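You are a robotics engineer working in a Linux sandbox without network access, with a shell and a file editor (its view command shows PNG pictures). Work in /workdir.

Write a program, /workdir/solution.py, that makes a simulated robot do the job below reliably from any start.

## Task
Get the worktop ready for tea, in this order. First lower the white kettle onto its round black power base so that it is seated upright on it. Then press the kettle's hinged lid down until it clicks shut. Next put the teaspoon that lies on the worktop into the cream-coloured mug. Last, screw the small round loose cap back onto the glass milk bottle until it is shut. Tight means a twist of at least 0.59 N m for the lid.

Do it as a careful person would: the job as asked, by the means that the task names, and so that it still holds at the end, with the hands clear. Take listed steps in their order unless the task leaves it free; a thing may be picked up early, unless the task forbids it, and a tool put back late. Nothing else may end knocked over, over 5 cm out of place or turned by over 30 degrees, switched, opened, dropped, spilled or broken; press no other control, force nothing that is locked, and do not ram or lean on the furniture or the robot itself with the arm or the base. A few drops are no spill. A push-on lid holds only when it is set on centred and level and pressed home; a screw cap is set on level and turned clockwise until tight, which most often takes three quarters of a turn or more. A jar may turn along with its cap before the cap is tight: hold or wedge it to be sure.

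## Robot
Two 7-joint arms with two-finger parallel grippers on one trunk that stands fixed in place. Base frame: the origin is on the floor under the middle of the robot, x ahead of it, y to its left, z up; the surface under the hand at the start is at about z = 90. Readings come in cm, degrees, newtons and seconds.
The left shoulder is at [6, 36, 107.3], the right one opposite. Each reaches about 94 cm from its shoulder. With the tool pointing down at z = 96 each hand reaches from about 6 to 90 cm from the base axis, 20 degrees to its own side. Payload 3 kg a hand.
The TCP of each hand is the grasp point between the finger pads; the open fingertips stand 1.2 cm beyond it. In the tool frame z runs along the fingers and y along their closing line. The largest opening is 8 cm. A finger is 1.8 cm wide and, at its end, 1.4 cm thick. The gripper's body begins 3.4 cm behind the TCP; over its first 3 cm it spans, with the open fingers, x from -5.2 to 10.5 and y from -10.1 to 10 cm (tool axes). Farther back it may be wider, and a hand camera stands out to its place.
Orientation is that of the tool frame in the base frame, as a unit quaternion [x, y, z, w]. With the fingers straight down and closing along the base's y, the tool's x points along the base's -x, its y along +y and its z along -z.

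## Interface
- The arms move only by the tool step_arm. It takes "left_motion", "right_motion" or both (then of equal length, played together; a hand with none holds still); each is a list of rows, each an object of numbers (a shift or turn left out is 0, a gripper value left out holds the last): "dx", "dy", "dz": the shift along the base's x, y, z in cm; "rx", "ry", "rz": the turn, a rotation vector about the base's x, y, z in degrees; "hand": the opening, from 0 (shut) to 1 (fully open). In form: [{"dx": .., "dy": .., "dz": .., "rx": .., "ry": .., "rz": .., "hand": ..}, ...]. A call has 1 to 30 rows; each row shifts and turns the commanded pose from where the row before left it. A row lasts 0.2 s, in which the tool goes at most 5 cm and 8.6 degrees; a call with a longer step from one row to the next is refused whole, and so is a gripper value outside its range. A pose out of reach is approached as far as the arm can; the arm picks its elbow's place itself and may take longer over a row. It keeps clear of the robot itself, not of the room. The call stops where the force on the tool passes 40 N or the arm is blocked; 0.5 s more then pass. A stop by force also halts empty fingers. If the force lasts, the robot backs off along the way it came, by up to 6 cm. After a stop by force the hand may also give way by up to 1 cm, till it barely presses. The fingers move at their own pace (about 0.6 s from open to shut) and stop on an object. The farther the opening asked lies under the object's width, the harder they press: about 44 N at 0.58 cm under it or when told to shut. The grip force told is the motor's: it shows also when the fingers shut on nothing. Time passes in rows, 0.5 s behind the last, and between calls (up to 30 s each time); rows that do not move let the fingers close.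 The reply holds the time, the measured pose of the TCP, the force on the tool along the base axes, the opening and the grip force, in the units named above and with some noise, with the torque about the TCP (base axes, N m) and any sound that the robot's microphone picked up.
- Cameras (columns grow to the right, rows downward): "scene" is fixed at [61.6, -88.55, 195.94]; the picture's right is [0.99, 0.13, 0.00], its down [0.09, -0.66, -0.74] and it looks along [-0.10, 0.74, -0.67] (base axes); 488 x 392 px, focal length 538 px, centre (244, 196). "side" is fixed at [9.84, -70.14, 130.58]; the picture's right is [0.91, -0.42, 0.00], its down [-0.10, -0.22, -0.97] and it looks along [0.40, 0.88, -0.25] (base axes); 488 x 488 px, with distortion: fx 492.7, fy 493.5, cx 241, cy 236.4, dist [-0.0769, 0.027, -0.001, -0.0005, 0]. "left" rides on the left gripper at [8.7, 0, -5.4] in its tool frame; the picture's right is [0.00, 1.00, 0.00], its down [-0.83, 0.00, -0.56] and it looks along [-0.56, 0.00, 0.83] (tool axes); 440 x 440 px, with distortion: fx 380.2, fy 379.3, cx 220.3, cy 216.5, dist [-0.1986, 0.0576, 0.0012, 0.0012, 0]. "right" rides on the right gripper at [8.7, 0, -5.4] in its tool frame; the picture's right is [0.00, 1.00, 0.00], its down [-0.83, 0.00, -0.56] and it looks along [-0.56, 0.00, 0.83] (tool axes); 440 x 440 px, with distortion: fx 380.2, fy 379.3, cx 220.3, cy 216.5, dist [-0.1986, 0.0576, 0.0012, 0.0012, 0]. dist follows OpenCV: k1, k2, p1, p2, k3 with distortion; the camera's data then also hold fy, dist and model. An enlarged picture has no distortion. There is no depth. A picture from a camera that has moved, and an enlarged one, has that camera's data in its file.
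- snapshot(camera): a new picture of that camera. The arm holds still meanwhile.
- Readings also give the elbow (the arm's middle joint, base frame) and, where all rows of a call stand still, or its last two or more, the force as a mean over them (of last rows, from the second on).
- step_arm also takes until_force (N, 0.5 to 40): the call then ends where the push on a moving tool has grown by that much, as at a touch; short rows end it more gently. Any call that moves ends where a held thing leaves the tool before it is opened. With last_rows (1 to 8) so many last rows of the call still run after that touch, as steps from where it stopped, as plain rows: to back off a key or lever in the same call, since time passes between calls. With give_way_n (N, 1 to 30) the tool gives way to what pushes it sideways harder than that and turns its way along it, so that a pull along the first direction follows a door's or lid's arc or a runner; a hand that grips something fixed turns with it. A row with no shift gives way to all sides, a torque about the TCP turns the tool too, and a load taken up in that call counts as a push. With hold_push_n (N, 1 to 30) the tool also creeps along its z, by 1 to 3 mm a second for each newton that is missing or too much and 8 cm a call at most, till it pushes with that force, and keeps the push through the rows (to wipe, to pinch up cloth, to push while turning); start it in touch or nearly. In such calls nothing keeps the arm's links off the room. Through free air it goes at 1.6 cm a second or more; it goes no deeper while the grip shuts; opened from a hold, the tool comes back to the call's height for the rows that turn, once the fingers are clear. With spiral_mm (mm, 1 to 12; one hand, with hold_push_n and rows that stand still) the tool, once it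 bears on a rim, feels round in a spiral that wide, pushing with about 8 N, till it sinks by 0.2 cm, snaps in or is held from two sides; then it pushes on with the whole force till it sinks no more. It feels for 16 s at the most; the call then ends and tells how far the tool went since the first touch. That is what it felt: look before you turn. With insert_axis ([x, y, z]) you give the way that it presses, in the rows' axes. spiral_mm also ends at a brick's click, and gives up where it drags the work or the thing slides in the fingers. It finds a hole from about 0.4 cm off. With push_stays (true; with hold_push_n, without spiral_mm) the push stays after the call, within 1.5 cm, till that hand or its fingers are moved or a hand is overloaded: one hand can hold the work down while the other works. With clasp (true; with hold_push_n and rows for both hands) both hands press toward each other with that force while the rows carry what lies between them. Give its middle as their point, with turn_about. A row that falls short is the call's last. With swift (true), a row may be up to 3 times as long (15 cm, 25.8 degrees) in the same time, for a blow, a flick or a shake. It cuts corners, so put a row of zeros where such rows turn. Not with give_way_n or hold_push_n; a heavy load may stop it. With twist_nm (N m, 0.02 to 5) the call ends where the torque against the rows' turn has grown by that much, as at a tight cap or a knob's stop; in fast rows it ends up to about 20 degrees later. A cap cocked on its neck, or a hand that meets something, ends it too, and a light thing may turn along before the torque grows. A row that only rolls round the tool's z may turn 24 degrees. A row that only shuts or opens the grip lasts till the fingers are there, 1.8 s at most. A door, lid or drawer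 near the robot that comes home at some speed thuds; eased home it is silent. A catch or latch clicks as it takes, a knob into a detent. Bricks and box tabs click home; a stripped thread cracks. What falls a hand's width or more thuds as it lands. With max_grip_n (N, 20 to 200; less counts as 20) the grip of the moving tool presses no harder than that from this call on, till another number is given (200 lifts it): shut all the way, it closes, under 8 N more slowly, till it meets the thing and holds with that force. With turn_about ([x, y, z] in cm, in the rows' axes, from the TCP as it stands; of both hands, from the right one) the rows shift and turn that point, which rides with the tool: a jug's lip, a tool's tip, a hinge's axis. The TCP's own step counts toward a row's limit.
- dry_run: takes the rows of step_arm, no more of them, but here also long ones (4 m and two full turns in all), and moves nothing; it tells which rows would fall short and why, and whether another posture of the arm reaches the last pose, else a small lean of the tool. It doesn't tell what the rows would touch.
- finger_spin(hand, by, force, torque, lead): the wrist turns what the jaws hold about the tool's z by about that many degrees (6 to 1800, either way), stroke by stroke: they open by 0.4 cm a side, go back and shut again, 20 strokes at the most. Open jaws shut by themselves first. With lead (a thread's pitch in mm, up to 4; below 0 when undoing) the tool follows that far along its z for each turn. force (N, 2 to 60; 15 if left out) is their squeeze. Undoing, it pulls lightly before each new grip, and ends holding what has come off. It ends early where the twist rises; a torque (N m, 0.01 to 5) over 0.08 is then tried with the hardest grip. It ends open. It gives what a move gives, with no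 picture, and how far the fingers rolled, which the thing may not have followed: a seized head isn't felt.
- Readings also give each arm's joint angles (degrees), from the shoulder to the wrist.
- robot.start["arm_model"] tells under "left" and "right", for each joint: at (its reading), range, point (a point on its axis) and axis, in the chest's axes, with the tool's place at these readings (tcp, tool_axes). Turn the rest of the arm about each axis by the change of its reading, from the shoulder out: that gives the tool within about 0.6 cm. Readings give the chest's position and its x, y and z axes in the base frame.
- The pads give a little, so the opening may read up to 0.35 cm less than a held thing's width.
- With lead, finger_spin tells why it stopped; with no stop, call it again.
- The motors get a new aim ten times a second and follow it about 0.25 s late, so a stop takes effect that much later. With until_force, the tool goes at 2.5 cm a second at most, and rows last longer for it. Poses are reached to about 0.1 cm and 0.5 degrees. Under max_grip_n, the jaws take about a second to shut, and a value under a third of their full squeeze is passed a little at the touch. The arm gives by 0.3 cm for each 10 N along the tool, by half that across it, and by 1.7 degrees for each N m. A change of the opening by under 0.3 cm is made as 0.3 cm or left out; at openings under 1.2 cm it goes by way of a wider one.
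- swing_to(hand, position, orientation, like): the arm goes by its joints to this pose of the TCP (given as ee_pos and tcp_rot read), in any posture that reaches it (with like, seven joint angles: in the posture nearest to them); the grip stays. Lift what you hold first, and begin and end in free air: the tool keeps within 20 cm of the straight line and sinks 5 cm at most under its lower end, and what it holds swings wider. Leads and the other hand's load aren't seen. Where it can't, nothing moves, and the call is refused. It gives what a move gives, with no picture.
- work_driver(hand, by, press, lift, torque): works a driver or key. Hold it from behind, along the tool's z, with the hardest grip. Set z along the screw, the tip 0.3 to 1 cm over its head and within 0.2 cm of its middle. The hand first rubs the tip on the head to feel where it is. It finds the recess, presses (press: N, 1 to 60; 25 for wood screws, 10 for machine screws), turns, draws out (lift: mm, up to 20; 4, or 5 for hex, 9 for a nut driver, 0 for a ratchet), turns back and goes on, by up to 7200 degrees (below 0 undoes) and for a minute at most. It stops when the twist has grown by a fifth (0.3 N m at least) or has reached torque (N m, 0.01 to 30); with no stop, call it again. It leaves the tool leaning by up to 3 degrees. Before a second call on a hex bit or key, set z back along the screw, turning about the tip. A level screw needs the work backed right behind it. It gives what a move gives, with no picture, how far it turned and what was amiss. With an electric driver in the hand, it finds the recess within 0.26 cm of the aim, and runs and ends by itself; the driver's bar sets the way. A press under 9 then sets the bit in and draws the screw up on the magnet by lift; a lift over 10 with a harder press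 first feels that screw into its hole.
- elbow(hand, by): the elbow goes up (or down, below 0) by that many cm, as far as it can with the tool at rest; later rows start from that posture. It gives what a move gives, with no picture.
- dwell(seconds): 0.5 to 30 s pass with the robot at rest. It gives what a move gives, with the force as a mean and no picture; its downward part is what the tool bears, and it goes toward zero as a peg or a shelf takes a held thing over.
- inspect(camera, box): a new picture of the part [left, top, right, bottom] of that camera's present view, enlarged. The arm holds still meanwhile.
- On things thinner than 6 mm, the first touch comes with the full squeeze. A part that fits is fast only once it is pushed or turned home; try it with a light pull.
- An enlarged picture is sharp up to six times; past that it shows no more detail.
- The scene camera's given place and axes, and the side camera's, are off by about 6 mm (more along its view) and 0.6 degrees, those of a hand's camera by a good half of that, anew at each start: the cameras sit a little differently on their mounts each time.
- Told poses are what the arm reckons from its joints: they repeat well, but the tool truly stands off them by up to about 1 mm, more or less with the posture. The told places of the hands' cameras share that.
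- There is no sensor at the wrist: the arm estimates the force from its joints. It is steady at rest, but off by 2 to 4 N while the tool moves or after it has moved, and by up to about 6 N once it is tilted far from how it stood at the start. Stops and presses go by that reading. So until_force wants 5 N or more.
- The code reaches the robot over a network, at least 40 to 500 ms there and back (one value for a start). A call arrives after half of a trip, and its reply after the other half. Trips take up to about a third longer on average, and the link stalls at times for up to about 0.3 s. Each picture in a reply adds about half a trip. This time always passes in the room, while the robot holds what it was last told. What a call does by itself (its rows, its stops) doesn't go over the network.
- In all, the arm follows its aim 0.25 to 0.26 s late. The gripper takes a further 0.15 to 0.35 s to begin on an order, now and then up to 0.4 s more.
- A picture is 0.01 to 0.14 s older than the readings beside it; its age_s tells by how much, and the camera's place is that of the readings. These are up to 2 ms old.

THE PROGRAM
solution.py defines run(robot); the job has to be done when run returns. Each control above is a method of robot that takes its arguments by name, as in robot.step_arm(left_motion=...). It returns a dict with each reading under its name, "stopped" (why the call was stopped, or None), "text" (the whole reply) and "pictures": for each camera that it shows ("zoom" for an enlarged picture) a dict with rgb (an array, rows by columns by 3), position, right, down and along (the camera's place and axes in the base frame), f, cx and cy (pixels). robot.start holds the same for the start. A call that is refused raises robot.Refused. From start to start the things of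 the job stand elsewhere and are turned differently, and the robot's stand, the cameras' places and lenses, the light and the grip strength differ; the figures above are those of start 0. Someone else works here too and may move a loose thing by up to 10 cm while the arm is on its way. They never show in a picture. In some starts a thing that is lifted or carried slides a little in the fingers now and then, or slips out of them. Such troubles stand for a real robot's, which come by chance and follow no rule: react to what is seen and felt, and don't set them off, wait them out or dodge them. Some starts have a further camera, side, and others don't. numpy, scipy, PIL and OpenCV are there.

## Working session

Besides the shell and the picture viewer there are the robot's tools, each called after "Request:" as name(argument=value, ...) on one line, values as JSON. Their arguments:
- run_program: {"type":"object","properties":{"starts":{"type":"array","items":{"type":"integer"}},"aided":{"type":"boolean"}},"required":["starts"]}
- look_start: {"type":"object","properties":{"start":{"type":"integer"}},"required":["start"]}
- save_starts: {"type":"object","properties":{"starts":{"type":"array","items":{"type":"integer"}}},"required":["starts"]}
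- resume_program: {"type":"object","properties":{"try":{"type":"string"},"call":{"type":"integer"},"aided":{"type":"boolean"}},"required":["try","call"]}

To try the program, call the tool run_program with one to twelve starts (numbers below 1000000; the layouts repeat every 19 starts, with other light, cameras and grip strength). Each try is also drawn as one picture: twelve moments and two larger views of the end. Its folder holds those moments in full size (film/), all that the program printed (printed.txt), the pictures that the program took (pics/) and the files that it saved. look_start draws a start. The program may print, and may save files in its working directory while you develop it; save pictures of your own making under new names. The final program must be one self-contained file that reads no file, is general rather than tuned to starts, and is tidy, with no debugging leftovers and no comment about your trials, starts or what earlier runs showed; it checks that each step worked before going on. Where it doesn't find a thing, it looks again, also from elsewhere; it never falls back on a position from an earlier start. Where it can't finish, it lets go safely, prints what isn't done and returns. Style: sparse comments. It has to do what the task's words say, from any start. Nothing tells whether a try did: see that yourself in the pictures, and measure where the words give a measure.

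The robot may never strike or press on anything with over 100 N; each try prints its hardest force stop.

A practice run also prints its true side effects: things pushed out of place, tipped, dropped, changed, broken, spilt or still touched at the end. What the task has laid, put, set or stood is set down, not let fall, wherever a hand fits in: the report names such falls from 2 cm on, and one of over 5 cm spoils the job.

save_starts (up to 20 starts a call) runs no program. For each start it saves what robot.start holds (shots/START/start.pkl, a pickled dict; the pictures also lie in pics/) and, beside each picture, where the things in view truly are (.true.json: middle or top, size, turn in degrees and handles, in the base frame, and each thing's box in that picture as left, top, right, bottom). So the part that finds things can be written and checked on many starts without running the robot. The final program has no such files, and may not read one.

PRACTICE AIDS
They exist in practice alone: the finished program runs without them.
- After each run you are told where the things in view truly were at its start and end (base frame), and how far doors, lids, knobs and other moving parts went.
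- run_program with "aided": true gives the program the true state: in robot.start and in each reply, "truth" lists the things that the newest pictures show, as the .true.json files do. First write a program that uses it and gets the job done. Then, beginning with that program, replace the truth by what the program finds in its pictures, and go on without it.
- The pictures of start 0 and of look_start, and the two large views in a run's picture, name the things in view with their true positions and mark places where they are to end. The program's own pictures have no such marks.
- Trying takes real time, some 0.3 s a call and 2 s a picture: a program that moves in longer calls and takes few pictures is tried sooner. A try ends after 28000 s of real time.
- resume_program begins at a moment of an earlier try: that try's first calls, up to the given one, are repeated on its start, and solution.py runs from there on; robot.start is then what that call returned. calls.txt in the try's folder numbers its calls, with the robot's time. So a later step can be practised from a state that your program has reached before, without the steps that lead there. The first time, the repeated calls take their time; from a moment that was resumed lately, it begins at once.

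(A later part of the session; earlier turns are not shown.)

Request:
run_program(starts=[1,2,3,4,5,6,7,8,9,10], aided=true)

```text
start 1: the program ran to its end; ended at 602 s after 323 calls; force stops 0; side effects: teaspoon on the floor; picture: runs/018_start1/film.png
truly, at the start (base frame, cm): kettle middle [52.7, 31.8, 99.8], turned 100.0 degrees; kettle base top [97.9, 49.1, 91.7], turned -25.0 degrees; kettle lid middle [52.3, 33.9, 115.6], turned to 81.8 degrees (shut 0.0, open 82.0); teaspoon middle [47.6, -24.5, 90.7], turned 154.0 degrees; mug middle [62.2, 1.0, 94.7], turned -101.0 degrees; glass milk bottle middle [75.0, -2.8, 99.4], turned -171.0 degrees; lid middle [55.0, -12.0, 90.6], turned -90.0 degrees
truly, at the end (base frame, cm): kettle middle [97.9, 46.0, 101.4], turned -87.0 degrees; kettle base top [97.9, 49.1, 91.7], turned -25.0 degrees; kettle lid middle [97.8, 48.8, 111.5], turned to -0.0 degrees (shut 0.0, open 82.0); teaspoon middle [44.4, -61.4, 0.7], turned 106.0 degrees; mug middle [62.2, 1.0, 94.7], turned -101.0 degrees; glass milk bottle middle [75.0, -2.7, 99.4], turned -174.0 degrees
truly, parts that move: kettle lid turns from 0 (shut) to 82 (open) degrees: 81.8 at the start, -0 to 82 on the way, -0 at the end; kettle switch turns from 0 (shut) to 14 (open) degrees: 0 at the start, 0 to 0 on the way, 0 at the end; dial turns from 0 (shut) to 355 (open) degrees: 0 at the start, 0 to 0 on the way, 0 at the end; kitchen scale tare button slides from 0 (shut) to 2 (open) mm: -0 at the start, -0 to -0 on the way, -0 at the end; top drawer slides from 0 (shut) to 475 (open) mm: 0 at the start, 0 to 0 on the way, 0 at the end; second drawer slides from 0 (shut) to 475 (open) mm: 0 at the start, 0 to 0 on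 the way, 0 at the end

start 2: the program ran to its end; ended at 438 s after 234 calls; force stops 0; side effects: none; picture: runs/018_start2/film.png
truly, at the start (base frame, cm): kettle middle [42.5, 33.0, 99.8], turned 3.0 degrees; kettle base top [92.0, 57.0, 91.7], turned -136.0 degrees; kettle lid middle [44.7, 33.1, 115.6], turned to 81.8 degrees (shut 0.0, open 82.0); teaspoon middle [42.9, 2.0, 90.7], turned -35.0 degrees; mug middle [37.7, 16.4, 94.7], turned -118.0 degrees; glass milk bottle middle [65.6, 6.2, 99.4], turned 92.0 degrees
truly, at the end (base frame, cm): kettle middle [92.5, 54.4, 101.4], turned -78.0 degrees; kettle base top [92.0, 57.0, 91.7], turned -136.0 degrees; kettle lid middle [92.0, 57.1, 111.5], turned to -0.0 degrees (shut 0.0, open 82.0); teaspoon middle [37.7, 20.1, 97.0], turned -60.0 degrees; mug middle [37.5, 16.8, 94.7], turned -121.0 degrees; glass milk bottle middle [65.7, 6.2, 99.4], turned 90.0 degrees; lid middle [65.7, 6.2, 108.6], turned -161.0 degrees
truly, parts that move: kettle lid turns from 0 (shut) to 82 (open) degrees: 81.8 at the start, -0 to 82 on the way, -0 at the end; dial turns from 0 (shut) to 355 (open) degrees: 0 at the start, 0 to 0 on the way, 0 at the end; kettle switch turns from 0 (shut) to 14 (open) degrees: 0 at the start, 0 to 0 on the way, 0 at the end; kitchen scale tare button slides from 0 (shut) to 2 (open) mm: -0 at the start, -0 to -0 on the way, -0 at the end; left crockery cupboard door turns from 0 (shut) to 108 (open) degrees: 0 at the start, 0 to 0 on the way, 0 at the end; top drawer slides from 0 (shut) to 475 (open) mm: 0 at the start, 0 to 0 on the way, 0 at the end; second drawer slides from 0 (shut) to 475 (open) mm: 0 at the start, 0 to 0 on the way, 0 at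 the end; third drawer slides from 0 (shut) to 475 (open) mm: 0 at the start, 0 to 0 on the way, 0 at the end

start 3: the program ran to its end; ended at 505 s after 242 calls; force stops 0; side effects: none; picture: runs/018_start3/film.png
truly, at the start (base frame, cm): kettle middle [51.8, 33.4, 99.8], turned 82.0 degrees; kettle base top [90.4, 42.6, 91.7], turned 175.0 degrees; kettle lid middle [52.0, 35.6, 115.6], turned to 81.8 degrees (shut 0.0, open 82.0); teaspoon middle [42.0, 3.8, 90.7], turned -53.0 degrees; mug middle [56.0, 10.2, 94.7], turned -90.0 degrees; glass milk bottle middle [73.2, -1.2, 99.4], turned -54.0 degrees; lid middle [55.0, -12.0, 90.6], turned -90.0 degrees
truly, at the end (base frame, cm): kettle middle [90.8, 39.3, 101.4], turned -82.0 degrees; kettle base top [90.4, 42.6, 91.7], turned 175.0 degrees; kettle lid middle [90.4, 42.1, 111.5], turned to -0.0 degrees (shut 0.0, open 82.0); teaspoon middle [55.4, 13.7, 96.9], turned -69.0 degrees; mug middle [56.0, 10.2, 94.7], turned -90.0 degrees; glass milk bottle middle [73.1, -1.3, 99.4], turned -65.0 degrees
truly, parts that move: kettle lid turns from 0 (shut) to 82 (open) degrees: 81.8 at the start, -0 to 82 on the way, -0 at the end; kettle switch turns from 0 (shut) to 14 (open) degrees: 0 at the start, 0 to 0 on the way, 0 at the end; dial turns from 0 (shut) to 355 (open) degrees: 0 at the start, 0 to 0 on the way, 0 at the end; kitchen scale tare button slides from 0 (shut) to 2 (open) mm: -0 at the start, -0 to -0 on the way, -0 at the end; top drawer slides from 0 (shut) to 475 (open) mm: 0 at the start, 0 to 0 on the way, 0 at the end; second drawer slides from 0 (shut) to 475 (open) mm: 0 at the start, 0 to 0 on the way, 0 at the end; third drawer slides from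 0 (shut) to 475 (open) mm: 0 at the start, 0 to 0 on the way, 0 at the end

start 4: the program ran to its end; ended at 579 s after 311 calls; force stops 0; side effects: kettle tipped; picture: runs/018_start4/film.png
truly, at the start (base frame, cm): kettle middle [43.1, 32.4, 99.8], turned 38.0 degrees; kettle base top [89.4, 36.2, 91.7], turned -23.0 degrees; kettle lid middle [44.7, 33.8, 115.6], turned to 81.8 degrees (shut 0.0, open 82.0); teaspoon middle [39.8, -8.1, 90.7], turned -150.0 degrees; mug middle [48.3, 7.7, 94.7], turned 50.0 degrees; glass milk bottle middle [61.2, -4.5, 99.4], turned -58.0 degrees; dial middle [64.0, 48.0, 94.8], turned to 0.0 degrees (shut 0.0, open 355.0); kettle switch middle [50.9, 26.4, 92.2], turned to 0.0 degrees (shut 0.0, open 14.0); kitchen timer middle [64.0, 48.0, 91.7], turned -75.0 degrees
truly, at the end (base frame, cm): kettle middle [90.1, 26.2, 104.1], turned -111.0 degrees; kettle base top [89.7, 36.7, 91.7], turned -22.0 degrees; kettle lid middle [91.2, 35.9, 107.9], turned to -0.0 degrees (shut 0.0, open 82.0); teaspoon middle [47.2, 7.4, 96.5], turned -61.0 degrees; mug middle [48.3, 7.7, 94.7], turned 50.0 degrees; glass milk bottle middle [61.2, -4.5, 99.4], turned -65.0 degrees
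truly, parts that move: kettle lid turns from 0 (shut) to 82 (open) degrees: 81.8 at the start, -0 to 81.8 on the way, -0 at the end; dial turns from 0 (shut) to 355 (open) degrees: 0 at the start, 0 to 0 on the way, 0 at the end; kettle switch turns from 0 (shut) to 14 (open) degrees: 0 at the start, 0 to 0 on the way, -0 at the end; left crockery cupboard door turns from 0 (shut) to 108 (open) degrees: 0 at the start, 0 to 0 on the way, 0 at the end; kitchen scale tare button slides from 0 (shut) to 2 (open) mm: -0 at the start, -0 to -0 on the way, -0 at the end; top drawer slides from 0 (shut) to 475 (open) mm: 0 at the start, 0 to 0 on the way, 0 at the end; second drawer slides from 0 (shut) to 475 (open) mm: 0 at the start, 0 to 0 on the way, 0 at the end; pan cupboard door turns from 0 (shut) to 108 (open) degrees: 0 at the start, 0 to 0 on the way, 0 at the end

start 5: the program ran to its end; ended at 643 s after 334 calls; force stops 0; side effects: none; picture: runs/018_start5/film.png
truly, at the start (base frame, cm): kettle middle [13.4, 77.2, 99.8], turned 130.0 degrees; kettle base top [57.0, 98.2, 91.7], turned 28.0 degrees; kettle lid middle [11.9, 78.9, 115.6], turned to 81.8 degrees (shut 0.0, open 82.0); teaspoon middle [56.7, 21.1, 90.7], turned 107.0 degrees; mug middle [41.2, 43.1, 94.7], turned 157.0 degrees; glass milk bottle middle [60.6, 58.9, 99.4], turned 63.0 degrees
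truly, at the end (base frame, cm): kettle middle [54.3, 96.3, 101.4], turned -146.0 degrees; kettle base top [57.0, 98.2, 91.7], turned 28.0 degrees; kettle lid middle [56.7, 97.8, 111.5], turned to -0.0 degrees (shut 0.0, open 82.0); teaspoon middle [43.2, 40.6, 96.9], turned 98.0 degrees; mug middle [41.2, 43.1, 94.7], turned 157.0 degrees; glass milk bottle middle [60.6, 58.9, 99.4], turned 56.0 degrees
truly, parts that move: kettle lid turns from 0 (shut) to 82 (open) degrees: 81.8 at the start, -0 to 82 on the way, -0 at the end; crockery cupboard light button slides from 0 (shut) to 2 (open) mm: -0 at the start, -0 to -0 on the way, -0 at the end; kitchen scale tare button slides from 0 (shut) to 2 (open) mm: -0 at the start, -0 to -0 on the way, -0 at the end; left crockery cupboard door turns from 0 (shut) to 108 (open) degrees: 0 at the start, 0 to 0 on the way, 0 at the end; dial turns from 0 (shut) to 355 (open) degrees: 0 at the start, 0 to 0 on the way, 0 at the end; kettle switch turns from 0 (shut) to 14 (open) degrees: 0 at the start, 0 to 0 on the way, 0 at the end; top drawer slides from 0 (shut) to 475 (open) mm: 0 at the start, 0 to 0 on the way, 0 at the end; dishwasher power button slides from 0 (shut) to 2 (open) mm: -0 at the start, -0 to -0 on the way, -0 at the end

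start 6: the program ran to its end; ended at 544 s after 249 calls; force stops 0; side effects: none; picture: runs/018_start6/film.png
truly, at the start (base frame, cm): kettle middle [48.7, 37.0, 99.8], turned -27.0 degrees; kettle base top [94.9, 40.0, 91.7], turned -73.0 degrees; kettle lid middle [50.7, 36.1, 115.6], turned to 81.8 degrees (shut 0.0, open 82.0); teaspoon middle [43.7, -10.0, 90.7], turned -157.0 degrees; mug middle [55.7, 9.0, 94.7], turned -5.0 degrees; glass milk bottle middle [68.3, -1.9, 99.4], turned -151.0 degrees
truly, at the end (base frame, cm): kettle middle [94.3, 36.8, 101.4], turned -92.0 degrees; kettle base top [94.9, 40.0, 91.7], turned -73.0 degrees; kettle lid middle [94.5, 39.6, 111.5], turned to -0.0 degrees (shut 0.0, open 82.0); teaspoon middle [54.9, 10.6, 96.9], turned -128.0 degrees; mug middle [55.7, 9.0, 94.7], turned -5.0 degrees; glass milk bottle middle [68.2, -1.9, 99.4], turned -144.0 degrees
truly, parts that move: kettle lid turns from 0 (shut) to 82 (open) degrees: 81.8 at the start, -0 to 82 on the way, -0 at the end; kettle switch turns from 0 (shut) to 14 (open) degrees: 0 at the start, 0 to 0 on the way, 0 at the end; dial turns from 0 (shut) to 355 (open) degrees: 0 at the start, 0 to 0 on the way, 0 at the end; kitchen scale tare button slides from 0 (shut) to 2 (open) mm: -0 at the start, -0 to -0 on the way, -0 at the end; left crockery cupboard door turns from 0 (shut) to 108 (open) degrees: 0 at the start, 0 to 0 on the way, 0 at the end; top drawer slides from 0 (shut) to 475 (open) mm: 0 at the start, 0 to 0 on the way, 0 at the end; second drawer slides from 0 (shut) to 475 (open) mm: 0 at the start, 0 to 0 on the way, 0 at the end

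start 7: the program ran to its end; ended at 392 s after 199 calls; force stops 0; side effects: none; picture: runs/018_start7/film.png
truly, at the start (base frame, cm): kettle middle [50.7, 22.4, 99.8], turned -176.0 degrees; kettle base top [98.9, 45.3, 91.7], turned -55.0 degrees; kettle lid middle [48.5, 22.1, 115.6], turned to 81.8 degrees (shut 0.0, open 82.0); teaspoon middle [61.8, -24.2, 90.7], turned -166.0 degrees; mug middle [49.9, -2.9, 94.7], turned -38.0 degrees; glass milk bottle middle [74.6, -8.1, 99.4], turned 72.0 degrees; lid middle [60.0, -17.0, 90.6], turned -90.0 degrees
truly, at the end (base frame, cm): kettle middle [95.8, 44.6, 101.4], turned -168.0 degrees; kettle base top [98.9, 45.3, 91.7], turned -55.0 degrees; kettle lid middle [98.6, 45.1, 111.5], turned to -0.0 degrees (shut 0.0, open 82.0); teaspoon middle [48.1, 0.2, 96.8], turned -85.0 degrees; mug middle [49.8, -2.6, 94.7], turned -34.0 degrees; glass milk bottle middle [74.6, -8.1, 99.4], turned 72.0 degrees
truly, parts that move: kettle lid turns from 0 (shut) to 82 (open) degrees: 81.8 at the start, -0 to 81.8 on the way, -0 at the end; kettle switch turns from 0 (shut) to 14 (open) degrees: 0 at the start, 0 to 0 on the way, 0 at the end; dial turns from 0 (shut) to 355 (open) degrees: 0 at the start, 0 to 0 on the way, 0 at the end; kitchen scale tare button slides from 0 (shut) to 2 (open) mm: -0 at the start, -0 to -0 on the way, -0 at the end; left crockery cupboard door turns from 0 (shut) to 108 (open) degrees: 0 at the start, 0 to 0 on the way, 0 at the end; top drawer slides from 0 (shut) to 475 (open) mm: 0 at the start, 0 to 0 on the way, 0 at the end; second drawer slides from 0 (shut) to 475 (open) mm: 0 at the start, 0 to 0 on the way, 0 at the end; third drawer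 slides from 0 (shut) to 475 (open) mm: 0 at the start, 0 to 0 on the way, 0 at the end

start 8: the program ran to its end; ended at 452 s after 243 calls; force stops 0; side effects: none; picture: runs/018_start8/film.png
truly, at the start (base frame, cm): kettle middle [46.3, 38.0, 99.8], turned 117.0 degrees; kettle base top [96.7, 46.1, 92.0], turned -110.0 degrees; kettle lid middle [45.3, 39.9, 115.6], turned to 81.8 degrees (shut 0.0, open 82.0); teaspoon middle [49.3, -23.0, 90.7], turned -1.0 degrees; mug middle [42.9, 8.8, 94.7], turned 23.0 degrees; glass milk bottle middle [72.5, -3.9, 99.4], turned -94.0 degrees; kettle switch middle [53.9, 44.5, 92.2], turned to 0.0 degrees (shut 0.0, open 14.0); crockery cupboard light button middle [83.4, 2.0, 140.6], slid to -0.0 (shut 0.0, open 0.2)
truly, at the end (base frame, cm): kettle middle [97.0, 42.7, 101.7], turned -82.0 degrees; kettle base top [96.6, 46.1, 92.0], turned -110.0 degrees; kettle lid middle [96.2, 45.4, 111.8], turned to -0.0 degrees (shut 0.0, open 82.0); teaspoon middle [40.1, 6.8, 96.8], turned 50.0 degrees; mug middle [42.9, 8.8, 94.7], turned 23.0 degrees; glass milk bottle middle [72.4, -4.1, 99.4], turned -96.0 degrees
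truly, parts that move: kettle lid turns from 0 (shut) to 82 (open) degrees: 81.8 at the start, -0 to 82 on the way, -0 at the end; kettle switch turns from 0 (shut) to 14 (open) degrees: 0 at the start, 0 to 0 on the way, 0 at the end; crockery cupboard light button slides from 0 (shut) to 2 (open) mm: -0 at the start, -0 to -0 on the way, -0 at the end; dial turns from 0 (shut) to 355 (open) degrees: 0 at the start, 0 to 0 on the way, 0 at the end; kitchen scale tare button slides from 0 (shut) to 2 (open) mm: -0 at the start, -0 to -0 on the way, -0 at the end; top drawer slides from 0 (shut) to 475 (open) mm: 0 at the start, 0 to 0 on the way, 0 at the end; second drawer slides from 0 (shut) to 475 (open) mm: 0 at the start, 0 to 0 on the way, 0 at the end

start 9: the program ran to its end; ended at 484 s after 219 calls; force stops 0; side effects: none; picture: runs/018_start9/film.png
truly, at the start (base frame, cm): kettle middle [45.2, 48.2, 99.8], turned -91.0 degrees; kettle base top [98.3, 44.5, 91.7], turned -139.0 degrees; kettle lid middle [45.2, 46.1, 115.6], turned to 81.8 degrees (shut 0.0, open 82.0); teaspoon middle [43.4, 5.7, 90.7], turned -69.0 degrees; mug middle [55.8, 10.2, 94.7], turned 50.0 degrees; glass milk bottle middle [67.4, -1.3, 99.4], turned -1.0 degrees; kettle switch middle [35.5, 46.1, 92.2], turned to 0.0 degrees (shut 0.0, open 14.0); dial middle [69.0, 53.0, 94.8], turned to 0.0 degrees (shut 0.0, open 355.0)
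truly, at the end (base frame, cm): kettle middle [95.1, 44.5, 101.4], turned 179.0 degrees; kettle base top [98.3, 44.5, 91.7], turned -139.0 degrees; kettle lid middle [97.9, 44.4, 111.5], turned to -0.0 degrees (shut 0.0, open 82.0); teaspoon middle [55.4, 10.3, 96.9], turned -117.0 degrees; mug middle [55.8, 10.2, 94.7], turned 50.0 degrees; glass milk bottle middle [67.4, -1.2, 99.4], turned -13.0 degrees
truly, parts that move: kettle lid turns from 0 (shut) to 82 (open) degrees: 81.8 at the start, -0 to 81.8 on the way, -0 at the end; kettle switch turns from 0 (shut) to 14 (open) degrees: 0 at the start, 0 to 0 on the way, 0 at the end; dial turns from 0 (shut) to 355 (open) degrees: 0 at the start, 0 to 0 on the way, 0 at the end; kitchen scale tare button slides from 0 (shut) to 2 (open) mm: -0 at the start, -0 to -0 on the way, -0 at the end; top drawer slides from 0 (shut) to 475 (open) mm: 0 at the start, 0 to 0 on the way, 0 at the end; second drawer slides from 0 (shut) to 475 (open) mm: 0 at the start, 0 to 0 on the way, 0 at the end; third drawer slides from 0 (shut) to 475 (open) mm: 0 at the start, 0 to 0 on the way, 0 at the end

start 10: the program ran to its end; ended at 408 s after 230 calls; force stops 0; side effects: none; picture: runs/018_start10/film.png
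truly, at the start (base frame, cm): kettle middle [48.3, 42.0, 99.8], turned -165.0 degrees; kettle base top [98.4, 29.0, 92.1], turned -109.0 degrees; kettle lid middle [46.2, 41.3, 115.6], turned to 81.8 degrees (shut 0.0, open 82.0); teaspoon middle [41.2, -16.8, 90.7], turned 80.0 degrees; mug middle [54.9, 6.9, 94.7], turned -16.0 degrees; glass milk bottle middle [53.4, -7.8, 99.4], turned -179.0 degrees; lid middle [55.0, -17.0, 90.6], turned -90.0 degrees
truly, at the end (base frame, cm): kettle middle [95.3, 29.3, 101.6], turned 173.0 degrees; kettle base top [98.5, 29.0, 92.0], turned -109.0 degrees; kettle lid middle [97.6, 28.9, 111.8], turned to -0.0 degrees (shut 0.0, open 82.0); teaspoon middle [51.7, 6.3, 96.9], turned 42.0 degrees; mug middle [54.9, 6.9, 94.7], turned -16.0 degrees; glass milk bottle middle [53.4, -7.9, 99.4], turned 175.0 degrees
truly, parts that move: kettle lid turns from 0 (shut) to 82 (open) degrees: 81.8 at the start, -0 to 81.9 on the way, -0 at the end; kettle switch turns from 0 (shut) to 14 (open) degrees: 0 at the start, 0 to 0 on the way, 0 at the end; dial turns from 0 (shut) to 355 (open) degrees: 0 at the start, 0 to 0 on the way, 0 at the end; kitchen scale tare button slides from 0 (shut) to 2 (open) mm: -0 at the start, -0 to -0 on the way, -0 at the end; left crockery cupboard door turns from 0 (shut) to 108 (open) degrees: 0 at the start, 0 to 0 on the way, 0 at the end; top drawer slides from 0 (shut) to 475 (open) mm: 0 at the start, 0 to 0 on the way, 0 at the end
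```

```bash
cd /workdir; grep -v "^twist" runs/018_start1/log.txt | grep -v " find " | cut -c1-200; echo; grep -v "^twist" runs/018_start4/log.txt | grep -v " find "| cut -c1-200 | head -60
```

```text
[  2.7 #4 p2] room [109.23  61.07  90.  ] -0.504014212218411
[  4.6 #5 p2] reach left n 154 score 10.4 [  1.  -8.  -9.  90.  -4. 118. -11.] off 5.4
[  7.8 #8 p3] reach left n 123 score 9.0 [  2.  -6.   8.  98. -41.  70. -62.] off 3.7
[ 10.7 #11 p4] reach left n 159 score 9.5 [  8. -39.  10. 111.  -5. 105. -50.] off 1.4
[ 13.8 #14 p5] reach left n 128 score 9.4 [ 18. -13.   6. 100. -22.  66. -94.] off 0.3
[ 16.6 #17 p6] reach right n 255 score 10.1 [ 31. -22. -16.  91.  17. 117.  49.] off 1.8
[ 38.0 #21 p7] surveyed; room [109.38  61.57  90.  ] -0.12204234879786216 None
[ 38.0 #21 p7] ===== seat_kettle
[ 38.0 #21 p7] TROUBLE there is no free way for the left arm
TROUBLE seat_kettle there is no free way for the left arm
[ 39.4 #22 p7] reach left n 162 score 8.6 [ 20. -30. -18. 105. -16. 114. -14.] off 0.3
[ 42.7 #25 p8] reach left n 114 score 9.1 [ 17.  -2. -12.  88. -33.  75. -67.] off 2.1
[ 45.4 #28 p9] reach left n 190 score 10.3 [ 44. -12.   2. 103. -33.  92. -81.] off 1.6
[ 47.8 #31 p10] reach left n 132 score 10.3 [ 46.  -9.  -1.  93. -44.  77. -91.] off 4.6
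[ 51.4 #34 p11] reach right n 236 score 10.1 [-11. -22.  13. 107.  17. 111.  -2.] off 1.2
[ 73.3 #38 p12] surveyed; room [109.38  61.57  90.  ] 0.02119709998484364 None
[ 73.3 #38 p12] ===== seat_kettle
[ 77.2 #40 p12] reach left n 3 score 7.2 [-23.  42.  22.  71.   3.  38.  88.] off 1.8
[ 80.9 #43 p13] reach left n 240 score 7.4 [-42. -14.  26.  94.  40. 101.  92.] off 1.8
[ 82.0 #45 p14] carry kettle left from [53.24 28.75 90.  ] yaw [100. -62.] to [57.46 41.95 90.  ] lift 3.2 grasp z [ 0.33  0.08 -0.94] [ 0.    6.05 17.9 ]
[103.3 #47 p14] reach left n 45 score 10.0 [-73. -60.  64. 116.  31.  98.  78.] off 0.1
[104.4 #49 p15] confirm kettle 0.55 err [ 0.2  -0.25  0.  ] yaw 0.6 tilt 0
[110.5 #51 p15] grip left 0.29 38.1 [ 47.29  27.72 107.97]
[127.9 #55 p15] set_down left 0.02 [-0.5, -1.6, -4.7] [0.66, -0.27, 0.07] 0.29
[133.8 #58 p15] reach left n 242 score 8.2 [ -39.  -26.   32.  108.   -9.   73. -128.] off 1.1
[134.9 #60 p16] carry kettle left from [57.54 42.24 90.  ] yaw [-62. -87.] to [97.9 49.1 91.7] lift 3.8 grasp z [-0.5   0.86  0.  ] [ 9.  0. 18.]
[146.7 #64 p16] reach left n 90 score 6.1 [ -36.   16.   73.  134.  -96.  105. -132.] off 1.6
[147.8 #66 p17] confirm kettle 0.49 err [-0.02  0.16  0.  ] yaw 0.4 tilt 0
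[153.7 #68 p17] grip left 2.58 38.5 [ 61.73  34.24 107.97]
[168.4 #72 p17] set_down left -0.16 [-2.2, 0.7, -3.9] [0.08, -0.16, -0.09] 2.58
seat -0.1599999999999966
[173.8 #76 p17]    truth: moved mug [93.0, -7.0, 94.7] -> [62.2, 1.0, 94.7] -101.0 0
[173.8 #76 p17]    truth: moved mug [62.2, 1.0, 94.7] -> [93.0, -7.0, 94.7] -120.0 0
[173.8 #76 p18] confirm kettle 0.45 err [0.33 0.14 0.1 ] yaw -0.9 tilt 0
[173.8 #76 p18] ===== shut_lid
[175.6 #77 p18] grip left 0.0 28.8 [ 91.49  35.76 109.41]
[181.8 #81 p18] reach left n 297 score 2.9 [   6.   58.   -6.   35.  -67.   38. -159.] off 1.0
[185.9 #82 p18]    truth: kettle lid 81.9 -> -0.0
[185.9 #82 p18]     step_arm stopped:  heard: click
[187.5 #83 p18] reach left n 161 score 25.3 [   7.   48.  -16.   55.  -66.   42. -140.] off 2.6
[191.2 #84 p18]     step_arm stopped: stopped in row 16 (left hand): the force on the tool changed by as much as was asked; the commanded pose now l heard: None
press stopped in row 16 (left hand): the force on the tool changed by as much as was asked; the commanded pose now lies on the row's line, as far along as the tool got [-0.07  0.1   1.43]
1
[194.6 #86 p18] reach left n 337 score 7.0 [   5.   16.    1.   79.  -41.   39. -160.] off 3.9
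[203.4 #91 p19] reach left n 188 score 10.1 [ 21. -21.  -4. 107. -15. 111.  15.] off 1.4
[207.9 #94 p20] reach left n 157 score 8.6 [  0.  11. -11.  77.  33.  68.  89.] off 4.1
[211.6 #97 p21] reach left n 181 score 10.2 [ 11. -13.  -3. 107.  35.  90.  77.] off 1.5
[214.3 #100 p22] reach left n 162 score 9.9 [  6.  -8. -16. 108.  62.  79.  76.] off 0.2
[217.1 #103 p23] reach right n 253 score 9.8 [-27. -37.   5. 111.  30. 121.   6.] off 0.2
[229.6 #107 p24] surveyed; room [109.78  61.33  90.  ] -0.16978883172543086 None
[229.6 #107 p24] ===== put_spoon
[232.0 #108 p24] reach left n 296 score 8.7 [ 34.  -2.  -7. 100.   7.  84.   8.] off 2.5
[238.1 #112 p25] reach right n 450 score 10.1 [ -4.   9.  17. 108.   3.  97.   5.] off 3.9
[251.3 #117 p26] reach right n 1 score 5.7 [-18.   2.  26. 126.  13.  74.  28.] off 1.2
[252.3 #119 p27] confirm spoon 0.45 err [-0.25  0.12  0.  ] yaw -0.2 tilt 0
[257.9 #121 p27] set_down right -0.09 [-0.6, 0.6, -0.3] [-0.05, -0.07, 0.07] 3.02
[260.3 #123 p27] grip right 0.0 27.0 [ 50.89 -26.05  91.58]
[264.8 #125 p27] TROUBLE the right hand does not hold the spoon
TROUBLE put_spoon the right hand does not hold the spoon
[269.0 #128 p27] reach left n 182 score 10.2 [ 18. -29. -14. 105. -11. 114.   2.] off 1.3
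[273.2 #131 p28] reach left n 144 score 8.6 [-17.  11.  40.  73. -42. 101. -24.] off 0.5
[275.9 #134 p29] reach left n 226 score 10.1 [  5.  11.  48.  79. -35. 117. -48.] off 0.5
[278.3 #137 p30] reach left n 163 score 10.0 [ 13.  12.  37.  65. -43. 107. -55.] off 0.6
[281.3 #140 p31] reach right n 196 score 9.8 [ -5. -27.  -2. 112.  28. 109.  25.] off 0.6
[293.1 #144 p32] surveyed; room [109.44  61.43  90.  ] -0.07429586587029362 None
[293.1 #144 p32] ===== put_spoon
[294.8 #145 p32] reach left n 285 score 8.3 [ 39.   0. -21.  99.  14.  86. -12.] off 7.2
[301.5 #149 p33] reach right n 395 score 10.2 [-24.   1.  19. 116.  15.  95.  16.] off 2.4
[311.9 #154 p34] reach right n 1 score 5.7 [-12.   1.  13. 127.   8.  75.  16.] off 1.0
[313.0 #156 p35] confirm spoon 0.44 err [-0.33  0.11  0.  ] yaw -0.4 tilt 18
[318.2 #158 p35] set_down right 0.33 [-0.2, 1.1, 0.2] [-0.08, -0.01, 0.14] 3.0
[320.5 #160 p35] grip right 0.63 37.4 [ 49.78 -32.09  91.61]
[327.4 #165 p36] reach right n 309 score 5.0 [ 26.   8.  10. 121.   7.   3.  -9.] off 0.7
[328.5 #167 p36]    truth: moved mug [93.0, -7.0, 94.7] -> [62.2, 1.0, 94.7] -101.0 0
[328.5 #167 p36]    truth: moved mug [62.2, 1.0, 94.7] -> [93.0, -7.0, 94.7] -120.0 0
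[328.5 #167 p37] confirm mug -0.04 FAILED; expected err [-31.39   8.22   0.  ] yaw 19.0 tilt 0 XXX
[332.8 #169 p37] TROUBLE the right arm left its way: None
TROUBLE put_spoon the right arm left its way: None
[336.7 #171 p37] reach left n 164 score 10.0 [ 27. -14. -22.  88. -10. 123.   5.] off 1.8
[339.6 #174 p38] reach left n 133 score 9.2 [ 19.  20. -37.  62.  22. 102.   4.] off 2.6
[342.3 #177 p39] reach left n 178 score 10.1 [ 35.   3. -22.  80.  19. 119.  20.] off 1.1
[345.9 #180 p40] reach left n 187 score 9.7 [ 31.   3. -15.  82.  29.  89.  56.] off 4.4
[349.4 #183 p41] reach right n 275 score 10.0 [-13. -28.   9. 106.  21. 115.   5.] off 0.8
[362.3 #187 p42] surveyed; room [109.34  61.48  90.  ] -0.026549382942725002 None
[362.3 #187 p42] ===== put_spoon
[364.5 #188 p42] reach left n 285 score 8.4 [16. 12.  3. 84. 28. 90. 58.] off 0.2
[370.5 #192 p43] reach right n 315 score 9.7 [-17. -38.  17.  91.   6. 123. -21.] off 0.3
[377.9 #196 p44]     step_arm stopped:  heard: thud, thud
[379.9 #197 p44] reach right n 1 score 5.2 [ -9. -12.  22.  61.  -3. 153. -17.] off 1.2
[381.0 #199 p45] confirm spoon -0.08 FAILED; expected err [-16.5  31.6 139.3] yaw 100.0 tilt 18 XXX
[381.0 #199 p45] TROUBLE the spoon has been moved
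TROUBLE put_spoon the spoon has been moved
[384.7 #201 p45] reach left n 175 score 10.1 [ 31. -23. -18. 105. -22. 113.  -9.] off 0.5
[388.8 #204 p46] reach left n 117 score 8.5 [ 16. -12. -17. 104. -34.  51. -94.] off 1.5
[391.8 #207 p47] reach left n 208 score 10.2 [ 22. -22.  17. 114. -26.  77. -97.] off 0.8
[394.3 #210 p48] reach left n 183 score 10.1 [ 23. -14.   7. 108. -30.  56. -99.] off 0.7
[397.1 #213 p49] reach right n 253 score 9.7 [-15.  -9.  19.  78.  15. 130.   8.] off 2.4
[411.3 #217 p50] surveyed; room [109.29  62.03  90.  ] -0.026549382942725002 None
[411.3 #217 p50] ===== cap_bottle
[415.2 #219 p50] reach right n 402 score 9.5 [-2. 22. 29. 93. -3. 93. 10.] off 1.2
[416.3 #221 p50]    truth: moved mug [93.0, -7.0, 94.7] -> [62.2, 1.0, 94.7] -101.0 0
[416.3 #221 p50]    truth: moved mug [62.2, 1.0, 94.7] -> [93.0, -7.0, 94.7] -120.0 0
[419.0 #222 p51] reach right n 202 score 7.6 [-23.  -2.  40. 102.  33.  65.  45.] off 7.0
[420.0 #224 p51]    truth: moved mug [93.0, -7.0, 94.7] -> [62.2, 1.0, 94.7] -101.0 0
[420.0 #224 p51]    truth: moved mug [62.2, 1.0, 94.7] -> [93.0, -7.0, 94.7] -120.0 0
[423.8 #226 p52] carry bottle left from [75.  -2.8 90. ] yaw [-171. -173.] to [44.34 13.05 90.  ] lift 3.2 grasp z [ 0.14  0.86 -0.48] [ 0.  0. 16.]
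[431.8 #229 p52] reach left n 489 score 5.1 [ 6. 32.  9. 82. 62. 66. 76.] off 0.5
[432.9 #231 p52]    truth: moved mug [93.0, -7.0, 94.7] -> [62.2, 1.0, 94.7] -101.0 0
[432.9 #231 p52]    truth: moved mug [62.2, 1.0, 94.7] -> [93.0, -7.0, 94.7] -120.0 0
[432.9 #231 p53] confirm bottle 0.46 err [ 0.09 -0.11  0.  ] yaw 0.0 tilt 0
[439.3 #233 p53] grip left 4.39 38.2 [ 74.95  -2.79 105.92]
[455.1 #237 p53] set_down left 0.03 [-0.2, -0.5, -4.8] [-0.02, 0.17, 0.1] 4.39
[472.4 #245 p53] reach right n 1 score 2.4 [ 66.  27.  17. 120. -93.  95. -35.] off 0.3
[473.5 #247 p54] confirm bottle 0.41 err [0.27 0.01 0.  ] yaw -0.0 tilt 0
[479.5 #249 p54] grip right 6.93 37.6 [43.8  13.09 97.27]
[483.7 #251 p54] reach left n 1 score 5.6 [ 33.  29.  14.  91.  -8.  62. -31.] off 1.0
[484.9 #253 p54]    truth: moved mug [93.0, -7.0, 94.7] -> [62.2, 1.0, 94.7] -101.0 0
[484.9 #253 p54]    truth: moved mug [62.2, 1.0, 94.7] -> [93.0, -7.0, 94.7] -120.0 0
[484.9 #253 p55] confirm cap 0.45 err [0.  0.3 0. ] yaw 0.0 tilt 0
[491.3 #256 p55] grip left 4.26 37.9 [ 55.03 -11.97  91.38]
[492.4 #258 p55]    truth: moved mug [93.0, -7.0, 94.7] -> [62.2, 1.0, 94.7] -101.0 0
[492.4 #258 p55]    truth: moved mug [62.2, 1.0, 94.7] -> [93.0, -7.0, 94.7] -120.0 0
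[499.1 #261 p56] reach left n 4 score 0.7 [-36. -39.  54. 127.  31.  80.  85.] off 1.7
[500.1 #263 p57] confirm bottle 0.49 err [-0.09 -0.06  0.  ] yaw 0.0 tilt 0
[501.4 #265 p58] confirm cap 0.14 FAILED; expected err [ 0.05 -0.06 -0.04] yaw -0.0 tilt 0
[507.3 #269 p59] set_down left -0.23 [-1.4, 0.3, 4.4] [0.04, -0.04, 0.1] 4.26
cap -0.23000000000000398
tight 0.945
[557.2 #304 p60] ===== return_bottle
[564.5 #308 p60] carry bottle left from [44.4 13.  90. ] yaw [-173. -173.] to [75.  -2.8 90. ] lift 3.2 grasp z [-0.02  0.95 -0.31] [ 0.  0. 16.]
[570.2 #310 p60] reach left n 266 score 6.8 [-28. -28.  21. 157.  83.  85.  50.] off 2.6
[571.3 #312 p61] confirm bottle 0.35 err [ 0.06 -0.24  0.  ] yaw 0.0 tilt 0
[577.2 #314 p61] grip left 4.35 37.8 [ 44.38  13.01 106.04]
[594.2 #318 p61] set_down left 0.03 [0.9, -1.4, -4.5] [0.01, 0.21, -0.01] 4.35

[  3.1 #4 p2] room [104.87  56.09  90.  ] -0.7161972439135291
[  5.4 #5 p2] reach left n 153 score 10.1 [  1. -17.  20. 101. -17. 119. -13.] off 1.1
[  8.8 #8 p3] reach left n 165 score 9.2 [-12. -13.  25. 104. -37.  72. -60.] off 1.5
[ 11.9 #11 p4] reach left n 137 score 9.7 [-18. -34.  38. 100.  -1. 102. -80.] off 3.1
[ 14.8 #14 p5] reach right n 129 score 10.1 [ 20. -11.  -4.  92.  25.  98.  36.] off 0.4
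[ 17.6 #17 p6] reach right n 234 score 10.4 [  0. -17.  -7. 101.  31. 113.  60.] off 0.2
[ 37.5 #21 p7] surveyed; room [104.38  56.9   90.  ] -0.047746482927568584 None
[ 37.5 #21 p7] ===== seat_kettle
[ 40.5 #22 p7] reach left n 55 score 8.0 [ 28.  40. -14.  74. -54.  70. -50.] off 1.7
[ 41.6 #24 p7]    truth: moved mug [88.0, -12.0, 94.7] -> [48.3, 7.7, 94.7] 50.0 0
[ 41.6 #24 p7]    truth: moved mug [48.3, 7.7, 94.7] -> [88.0, -12.0, 94.7] -120.0 0
[ 44.6 #25 p8] reach left n 237 score 7.6 [ 37. -17.  -8.  92. -22. 129. -34.] off 4.2
[ 45.7 #27 p9] carry kettle left from [40.66 30.49 90.  ] yaw [ 38. -93.] to [89.4 36.2 91.7] lift 7.8 grasp z [-0.31  0.95  0.  ] [ 9.  0. 18.]
[ 58.6 #31 p9] reach left n 89 score 5.8 [  40.   50.  -34.   71.  -27.  144. -139.] off 0.7
[ 59.8 #33 p10] confirm kettle 0.43 err [-0.55  0.71  0.  ] yaw -3.7 tilt 0
[ 66.8 #35 p10] grip left 2.53 45.9 [ 47.74  35.99 107.96]
[ 76.2 #37 p10]    truth: kettle lid 81.8 -> -0.0
[ 76.2 #37 p10]     step_arm stopped:  heard: click
[ 84.2 #39 p10] set_down left 5.14 [0.5, -6.4, -3.8] [-0.45, -0.04, 0.51] 2.71
seat 5.140000000000001
[ 89.8 #43 p10]    truth: moved mug [88.0, -12.0, 94.7] -> [48.3, 7.7, 94.7] 50.0 0
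[ 89.8 #43 p10]    truth: moved mug [48.3, 7.7, 94.7] -> [88.0, -12.0, 94.7] -120.0 0
[ 89.8 #43 p11] confirm kettle -0.02 FAILED; expected err [-1.86  7.13  3.2 ] yaw 18.9 tilt 54 XXX
[ 89.8 #43 p11] ===== shut_lid
[ 92.0 #44 p11] grip left 0.0 32.5 [ 81.17  25.24 114.72]
[ 95.2 #46 p11] reach left n 356 score 4.8 [  36.   30.  -30.   83.  -91.   16. -102.] off 1.3
[103.7 #49 p11] reach left n 284 score 26.6 [  -2.   36.    8.   69.  -10.   31. -142.] off 2.6
[106.8 #50 p11]     step_arm stopped: stopped in row 12 (left hand): the force on the tool changed by as much as was asked; the commanded pose now l heard: None
press stopped in row 12 (left hand): the force on the tool changed by as much as was asked; the commanded pose now lies on the row's line, as far along as the tool got [-0.13  0.07  2.41]
1
[111.8 #53 p11] reach left n 241 score 7.5 [ -13.   11.   15.   82.  -10.   45. -139.] off 0.4
[121.1 #58 p12] reach left n 183 score 10.5 [  1. -24.  -8. 101.  -1. 119.  -6.] off 0.4
[124.8 #61 p13] reach left n 144 score 8.9 [ 16.  17. -15.  59. -20.  99. -59.] off 1.4
[128.7 #64 p14] reach left n 183 score 9.7 [ 22.   8.  42.  62. -42. 127. -68.] off 1.1
[134.6 #68 p15] reach right n 40 score 6.6 [   5.  -19.    7.  114.    1.   53. -117.] off 1.9
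[137.5 #71 p16] reach right n 149 score 10.3 [   9.  -32.    2.  114.  -11.   79. -129.] off 1.2
[152.9 #76 p17] surveyed; room [104.39  56.45  90.  ] -0.0477464829275685 None
[152.9 #76 p17] ===== put_spoon
[155.2 #77 p17] reach left n 338 score 8.9 [ -2.  -2.  15. 102.  36.  98.  59.] off 4.4
[162.7 #82 p18] reach right n 379 score 9.8 [  5.   2.  24. 112.  12.  95.   7.] off 3.8
[180.7 #89 p19] reach right n 1 score 4.1 [ 56.  -5. -17. 136.  -1.  52.  10.] off 1.0
[181.9 #91 p20] confirm spoon 0.46 err [-0.4  -0.26  0.  ] yaw 0.2 tilt 0
[187.7 #93 p20] set_down right -0.05 [0.5, -0.5, 0.7] [-0.05, -0.06, 0.0] 3.04
[190.4 #95 p20] grip right 0.0 31.8 [42.9  -6.31 91.4 ]
[195.1 #97 p20] TROUBLE the right hand does not hold the spoon
TROUBLE put_spoon the right hand does not hold the spoon
[200.9 #100 p20] reach left n 190 score 10.1 [ 10. -24.   6. 113. -18. 110. -18.] off 1.5
[205.2 #103 p21] reach left n 165 score 8.9 [ 19.  11.  -2.  72. -37.  95. -52.] off 6.9
[208.1 #106 p22] reach left n 192 score 10.2 [ 33.  10.  21.  70. -34. 117. -73.] off 1.0
[212.7 #109 p23] reach right n 32 score 6.6 [-10. -16.   5. 113.  62.  72.  95.] off 1.8
[215.6 #112 p24] reach right n 213 score 10.5 [-12. -28.   8. 113.  35.  93.  96.] off 0.3
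[230.5 #116 p25] surveyed; room [104.34  56.45  90.  ] 0.09549296585513734 None
[230.5 #116 p25] ===== put_spoon
[232.7 #117 p25] reach left n 310 score 9.1 [  9.  -7.  12. 104.  27.  97.  47.] off 1.2
[239.2 #121 p26] reach right n 394 score 9.9 [-15. -12.  34. 126.  16.  90.   1.] off 0.9
[252.5 #127 p27] reach right n 1 score 4.8 [-16.   2.  48. 127.  -2.  80.  -1.] off 9.5
[253.6 #129 p28] confirm spoon 0.41 err [-0.3  -0.23  0.  ] yaw -1.0 tilt 18
[259.1 #131 p28] set_down right 0.34 [1.7, 1.3, 0.7] [-0.22, 0.13, 0.1] 3.0
[262.4 #133 p28] grip right 0.61 46.1 [ 42.21 -14.12  91.59]
[271.3 #139 p29] reach right n 236 score 4.6 [  4.  -5.  35. 124.  55.  46. -88.] off 1.7
```

View /workdir/runs/018_start4/film.png

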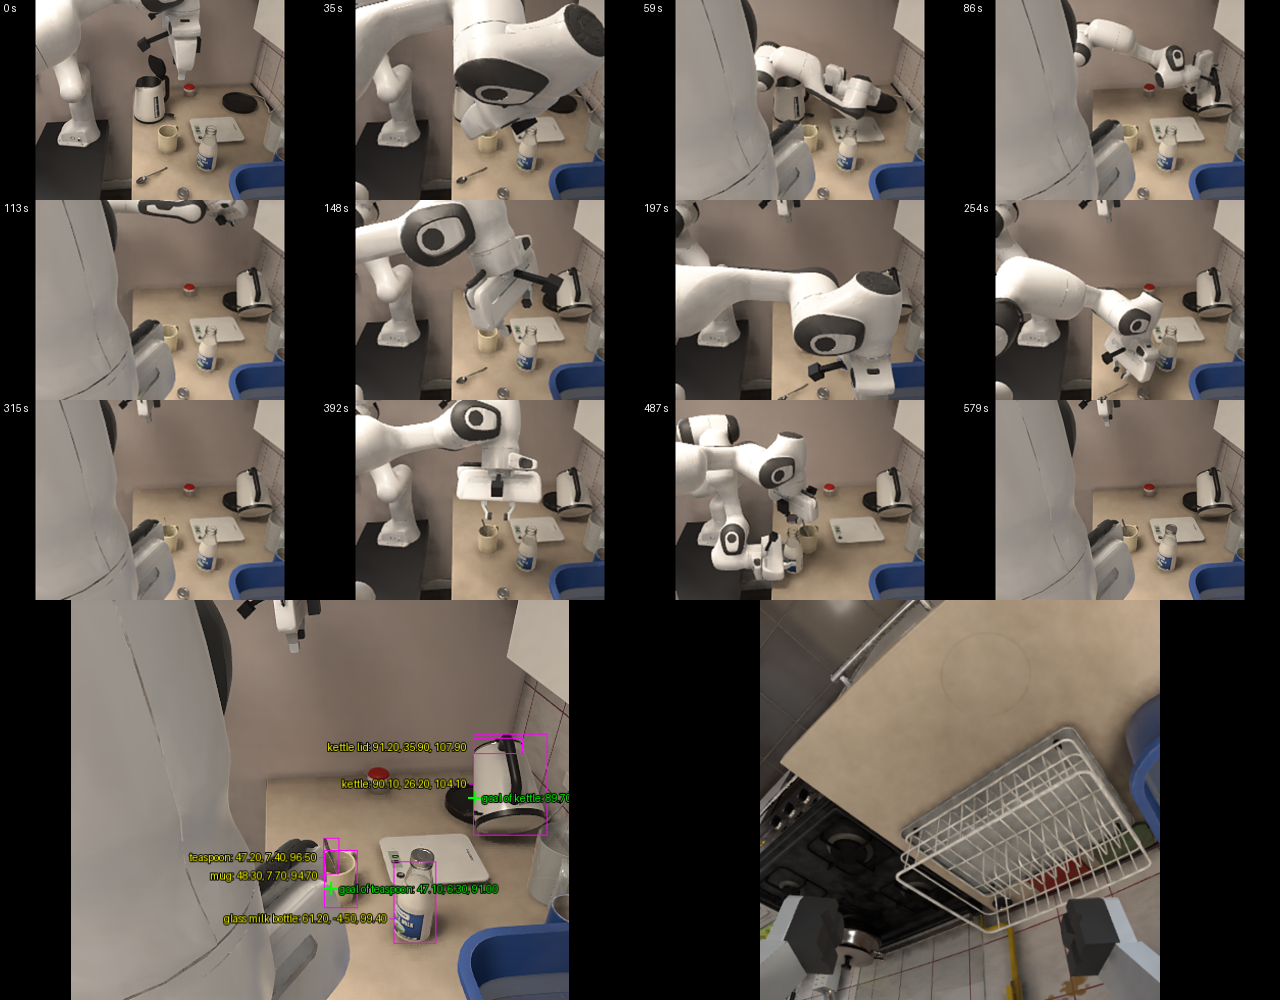

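```bash
cd /workdir; for s in 1 2 3 4 5 6 7 8 9 10; do echo "== $s"; grep -E "TROUBLE|grip|set_down|tight|^seat|^press|click|thud|FAILED|^spoon" runs/018_start$s/log.txt | grep -v "^TROUBLE" | sed -e 's/stopped in row.*tool got//' | cut -c1-130 | grep -E "TROUBLE|tight|^seat|^press|thud|^spoon|grip (right|left) 0\.[0-9]* [0-9.]* \[.* 91\.| click" ; done; sed -n 28,42p runs/018_start4/calls.txt | cut -c1-300; ls runs/018_start4/film
```

```text
== 1
[ 38.0 #21 p7] TROUBLE there is no free way for the left arm
seat -0.1599999999999966
[175.6 #77 p18] grip left 0.0 28.8 [ 91.49  35.76 109.41]
[185.9 #82 p18]     step_arm stopped:  heard: click
press  [-0.07  0.1   1.43]
[260.3 #123 p27] grip right 0.0 27.0 [ 50.89 -26.05  91.58]
[264.8 #125 p27] TROUBLE the right hand does not hold the spoon
[320.5 #160 p35] grip right 0.63 37.4 [ 49.78 -32.09  91.61]
[332.8 #169 p37] TROUBLE the right arm left its way: None
[377.9 #196 p44]     step_arm stopped:  heard: thud, thud
[381.0 #199 p45] TROUBLE the spoon has been moved
tight 0.945
== 2
seat -0.12000000000000455
[145.2 #63 p13]     step_arm stopped:  heard: click
press  [-0.02 -0.02  1.25]
[217.2 #105 p22] grip right 0.67 43.8 [40.33  3.89 91.46]
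spoon -0.1929676238950151
tight 0.925
== 3
seat -0.12000000000000455
[162.9 #65 p13]     step_arm stopped:  heard: click
press  [ 0.02 -0.02  0.95]
[244.1 #106 p22] grip right 0.68 46.7 [39.78  6.76 91.6 ]
spoon 0.07502961878978454
tight 1.045
== 4
[ 76.2 #37 p10]     step_arm stopped:  heard: click
seat 5.140000000000001
press  [-0.13  0.07  2.41]
[190.4 #95 p20] grip right 0.0 31.8 [42.9  -6.31 91.4 ]
[195.1 #97 p20] TROUBLE the right hand does not hold the spoon
[262.4 #133 p28] grip right 0.61 46.1 [ 42.21 -14.12  91.59]
[274.5 #142 p30]     step_arm stopped:  heard: thud
[277.5 #143 p30] TROUBLE the right hand does not hold the spoon
[351.9 #182 p38] grip right 0.0 34.1 [45.21 11.58 91.99]
[356.8 #184 p38] TROUBLE the right hand does not hold the spoon
tight 0.895
== 5
seat -0.14000000000000057
[155.3 #66 p13]     step_arm stopped:  heard: click
press  [-0.02 -0.03  1.5 ]
[234.3 #111 p22] grip left 0.7 43.2 [57.75 17.62 91.56]
[242.2 #116 p23] TROUBLE the left hand did not get where it should: stopped in row 5 (left hand): the held thing left the tool; th
[302.0 #149 p31] grip left 0.7 43.1 [57.94 15.59 91.57]
spoon 0.05379183380682662
[462.4 #231 p45] TROUBLE there is no free way for the left arm
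tight 0.885
== 6
seat -0.10999999999999943
[165.3 #62 p13]     step_arm stopped:  heard: click
press  [-0.08 -0.04  1.38]
[259.7 #107 p22] grip right 0.7 38.9 [47.07 -8.58 91.6 ]
spoon 0.07911838907396884
tight 0.875
== 7
seat -0.19000000000001194
[108.8 #47 p11]     step_arm stopped:  heard: click
press  [-0.06 -0.03  1.13]
[195.9 #90 p20] grip right 0.7 44.8 [ 64.94 -23.44  91.34]
spoon 0.10264480694236511
tight 0.8400000000000001
== 8
seat 0.5300000000000011
[151.7 #65 p13]     step_arm stopped:  heard: click
press  [-0.09 -0.02  1.39]
[226.7 #107 p22] grip left 0.7 45.2 [ 45.71 -22.96  91.61]
spoon 0.09861243717850243
tight 0.845
== 9
seat -0.10000000000000853
[120.2 #50 p11]     step_arm stopped:  heard: click
press  [-0.   -0.    1.45]
[210.9 #91 p20] grip right 0.72 50.6 [41.84  9.81 91.61]
spoon 0.03099280848502417
tight 1.0050000000000001
== 10
seat -0.1600000000000108
[101.9 #49 p11]     step_arm stopped:  heard: click
press  [-0.02 -0.03  2.07]
[182.6 #94 p20] grip left 0.68 48.8 [ 40.57 -20.34  91.57]
spoon 0.061441204336702526
tight 1.0050000000000001
28 53.4 s step_arm
29 55.5 s swing_to
30 57.2 s swing_to
31 58.6 s swing_to
32 59.8 s dwell
33 59.9 s snapshot
34 64.3 s step_arm
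35 66.8 s step_arm
36 71.6 s step_arm
37 76.2 s step_arm
38 81.1 s step_arm
39 84.2 s step_arm
40 86.2 s step_arm
41 88.7 s step_arm
42 89.8 s dwell
00_0s.png
01_35s.png
02_59s.png
03_86s.png
04_113s.png
05_148s.png
06_197s.png
07_254s.png
08_315s.png
09_392s.png
10_487s.png
11_579s.png
```

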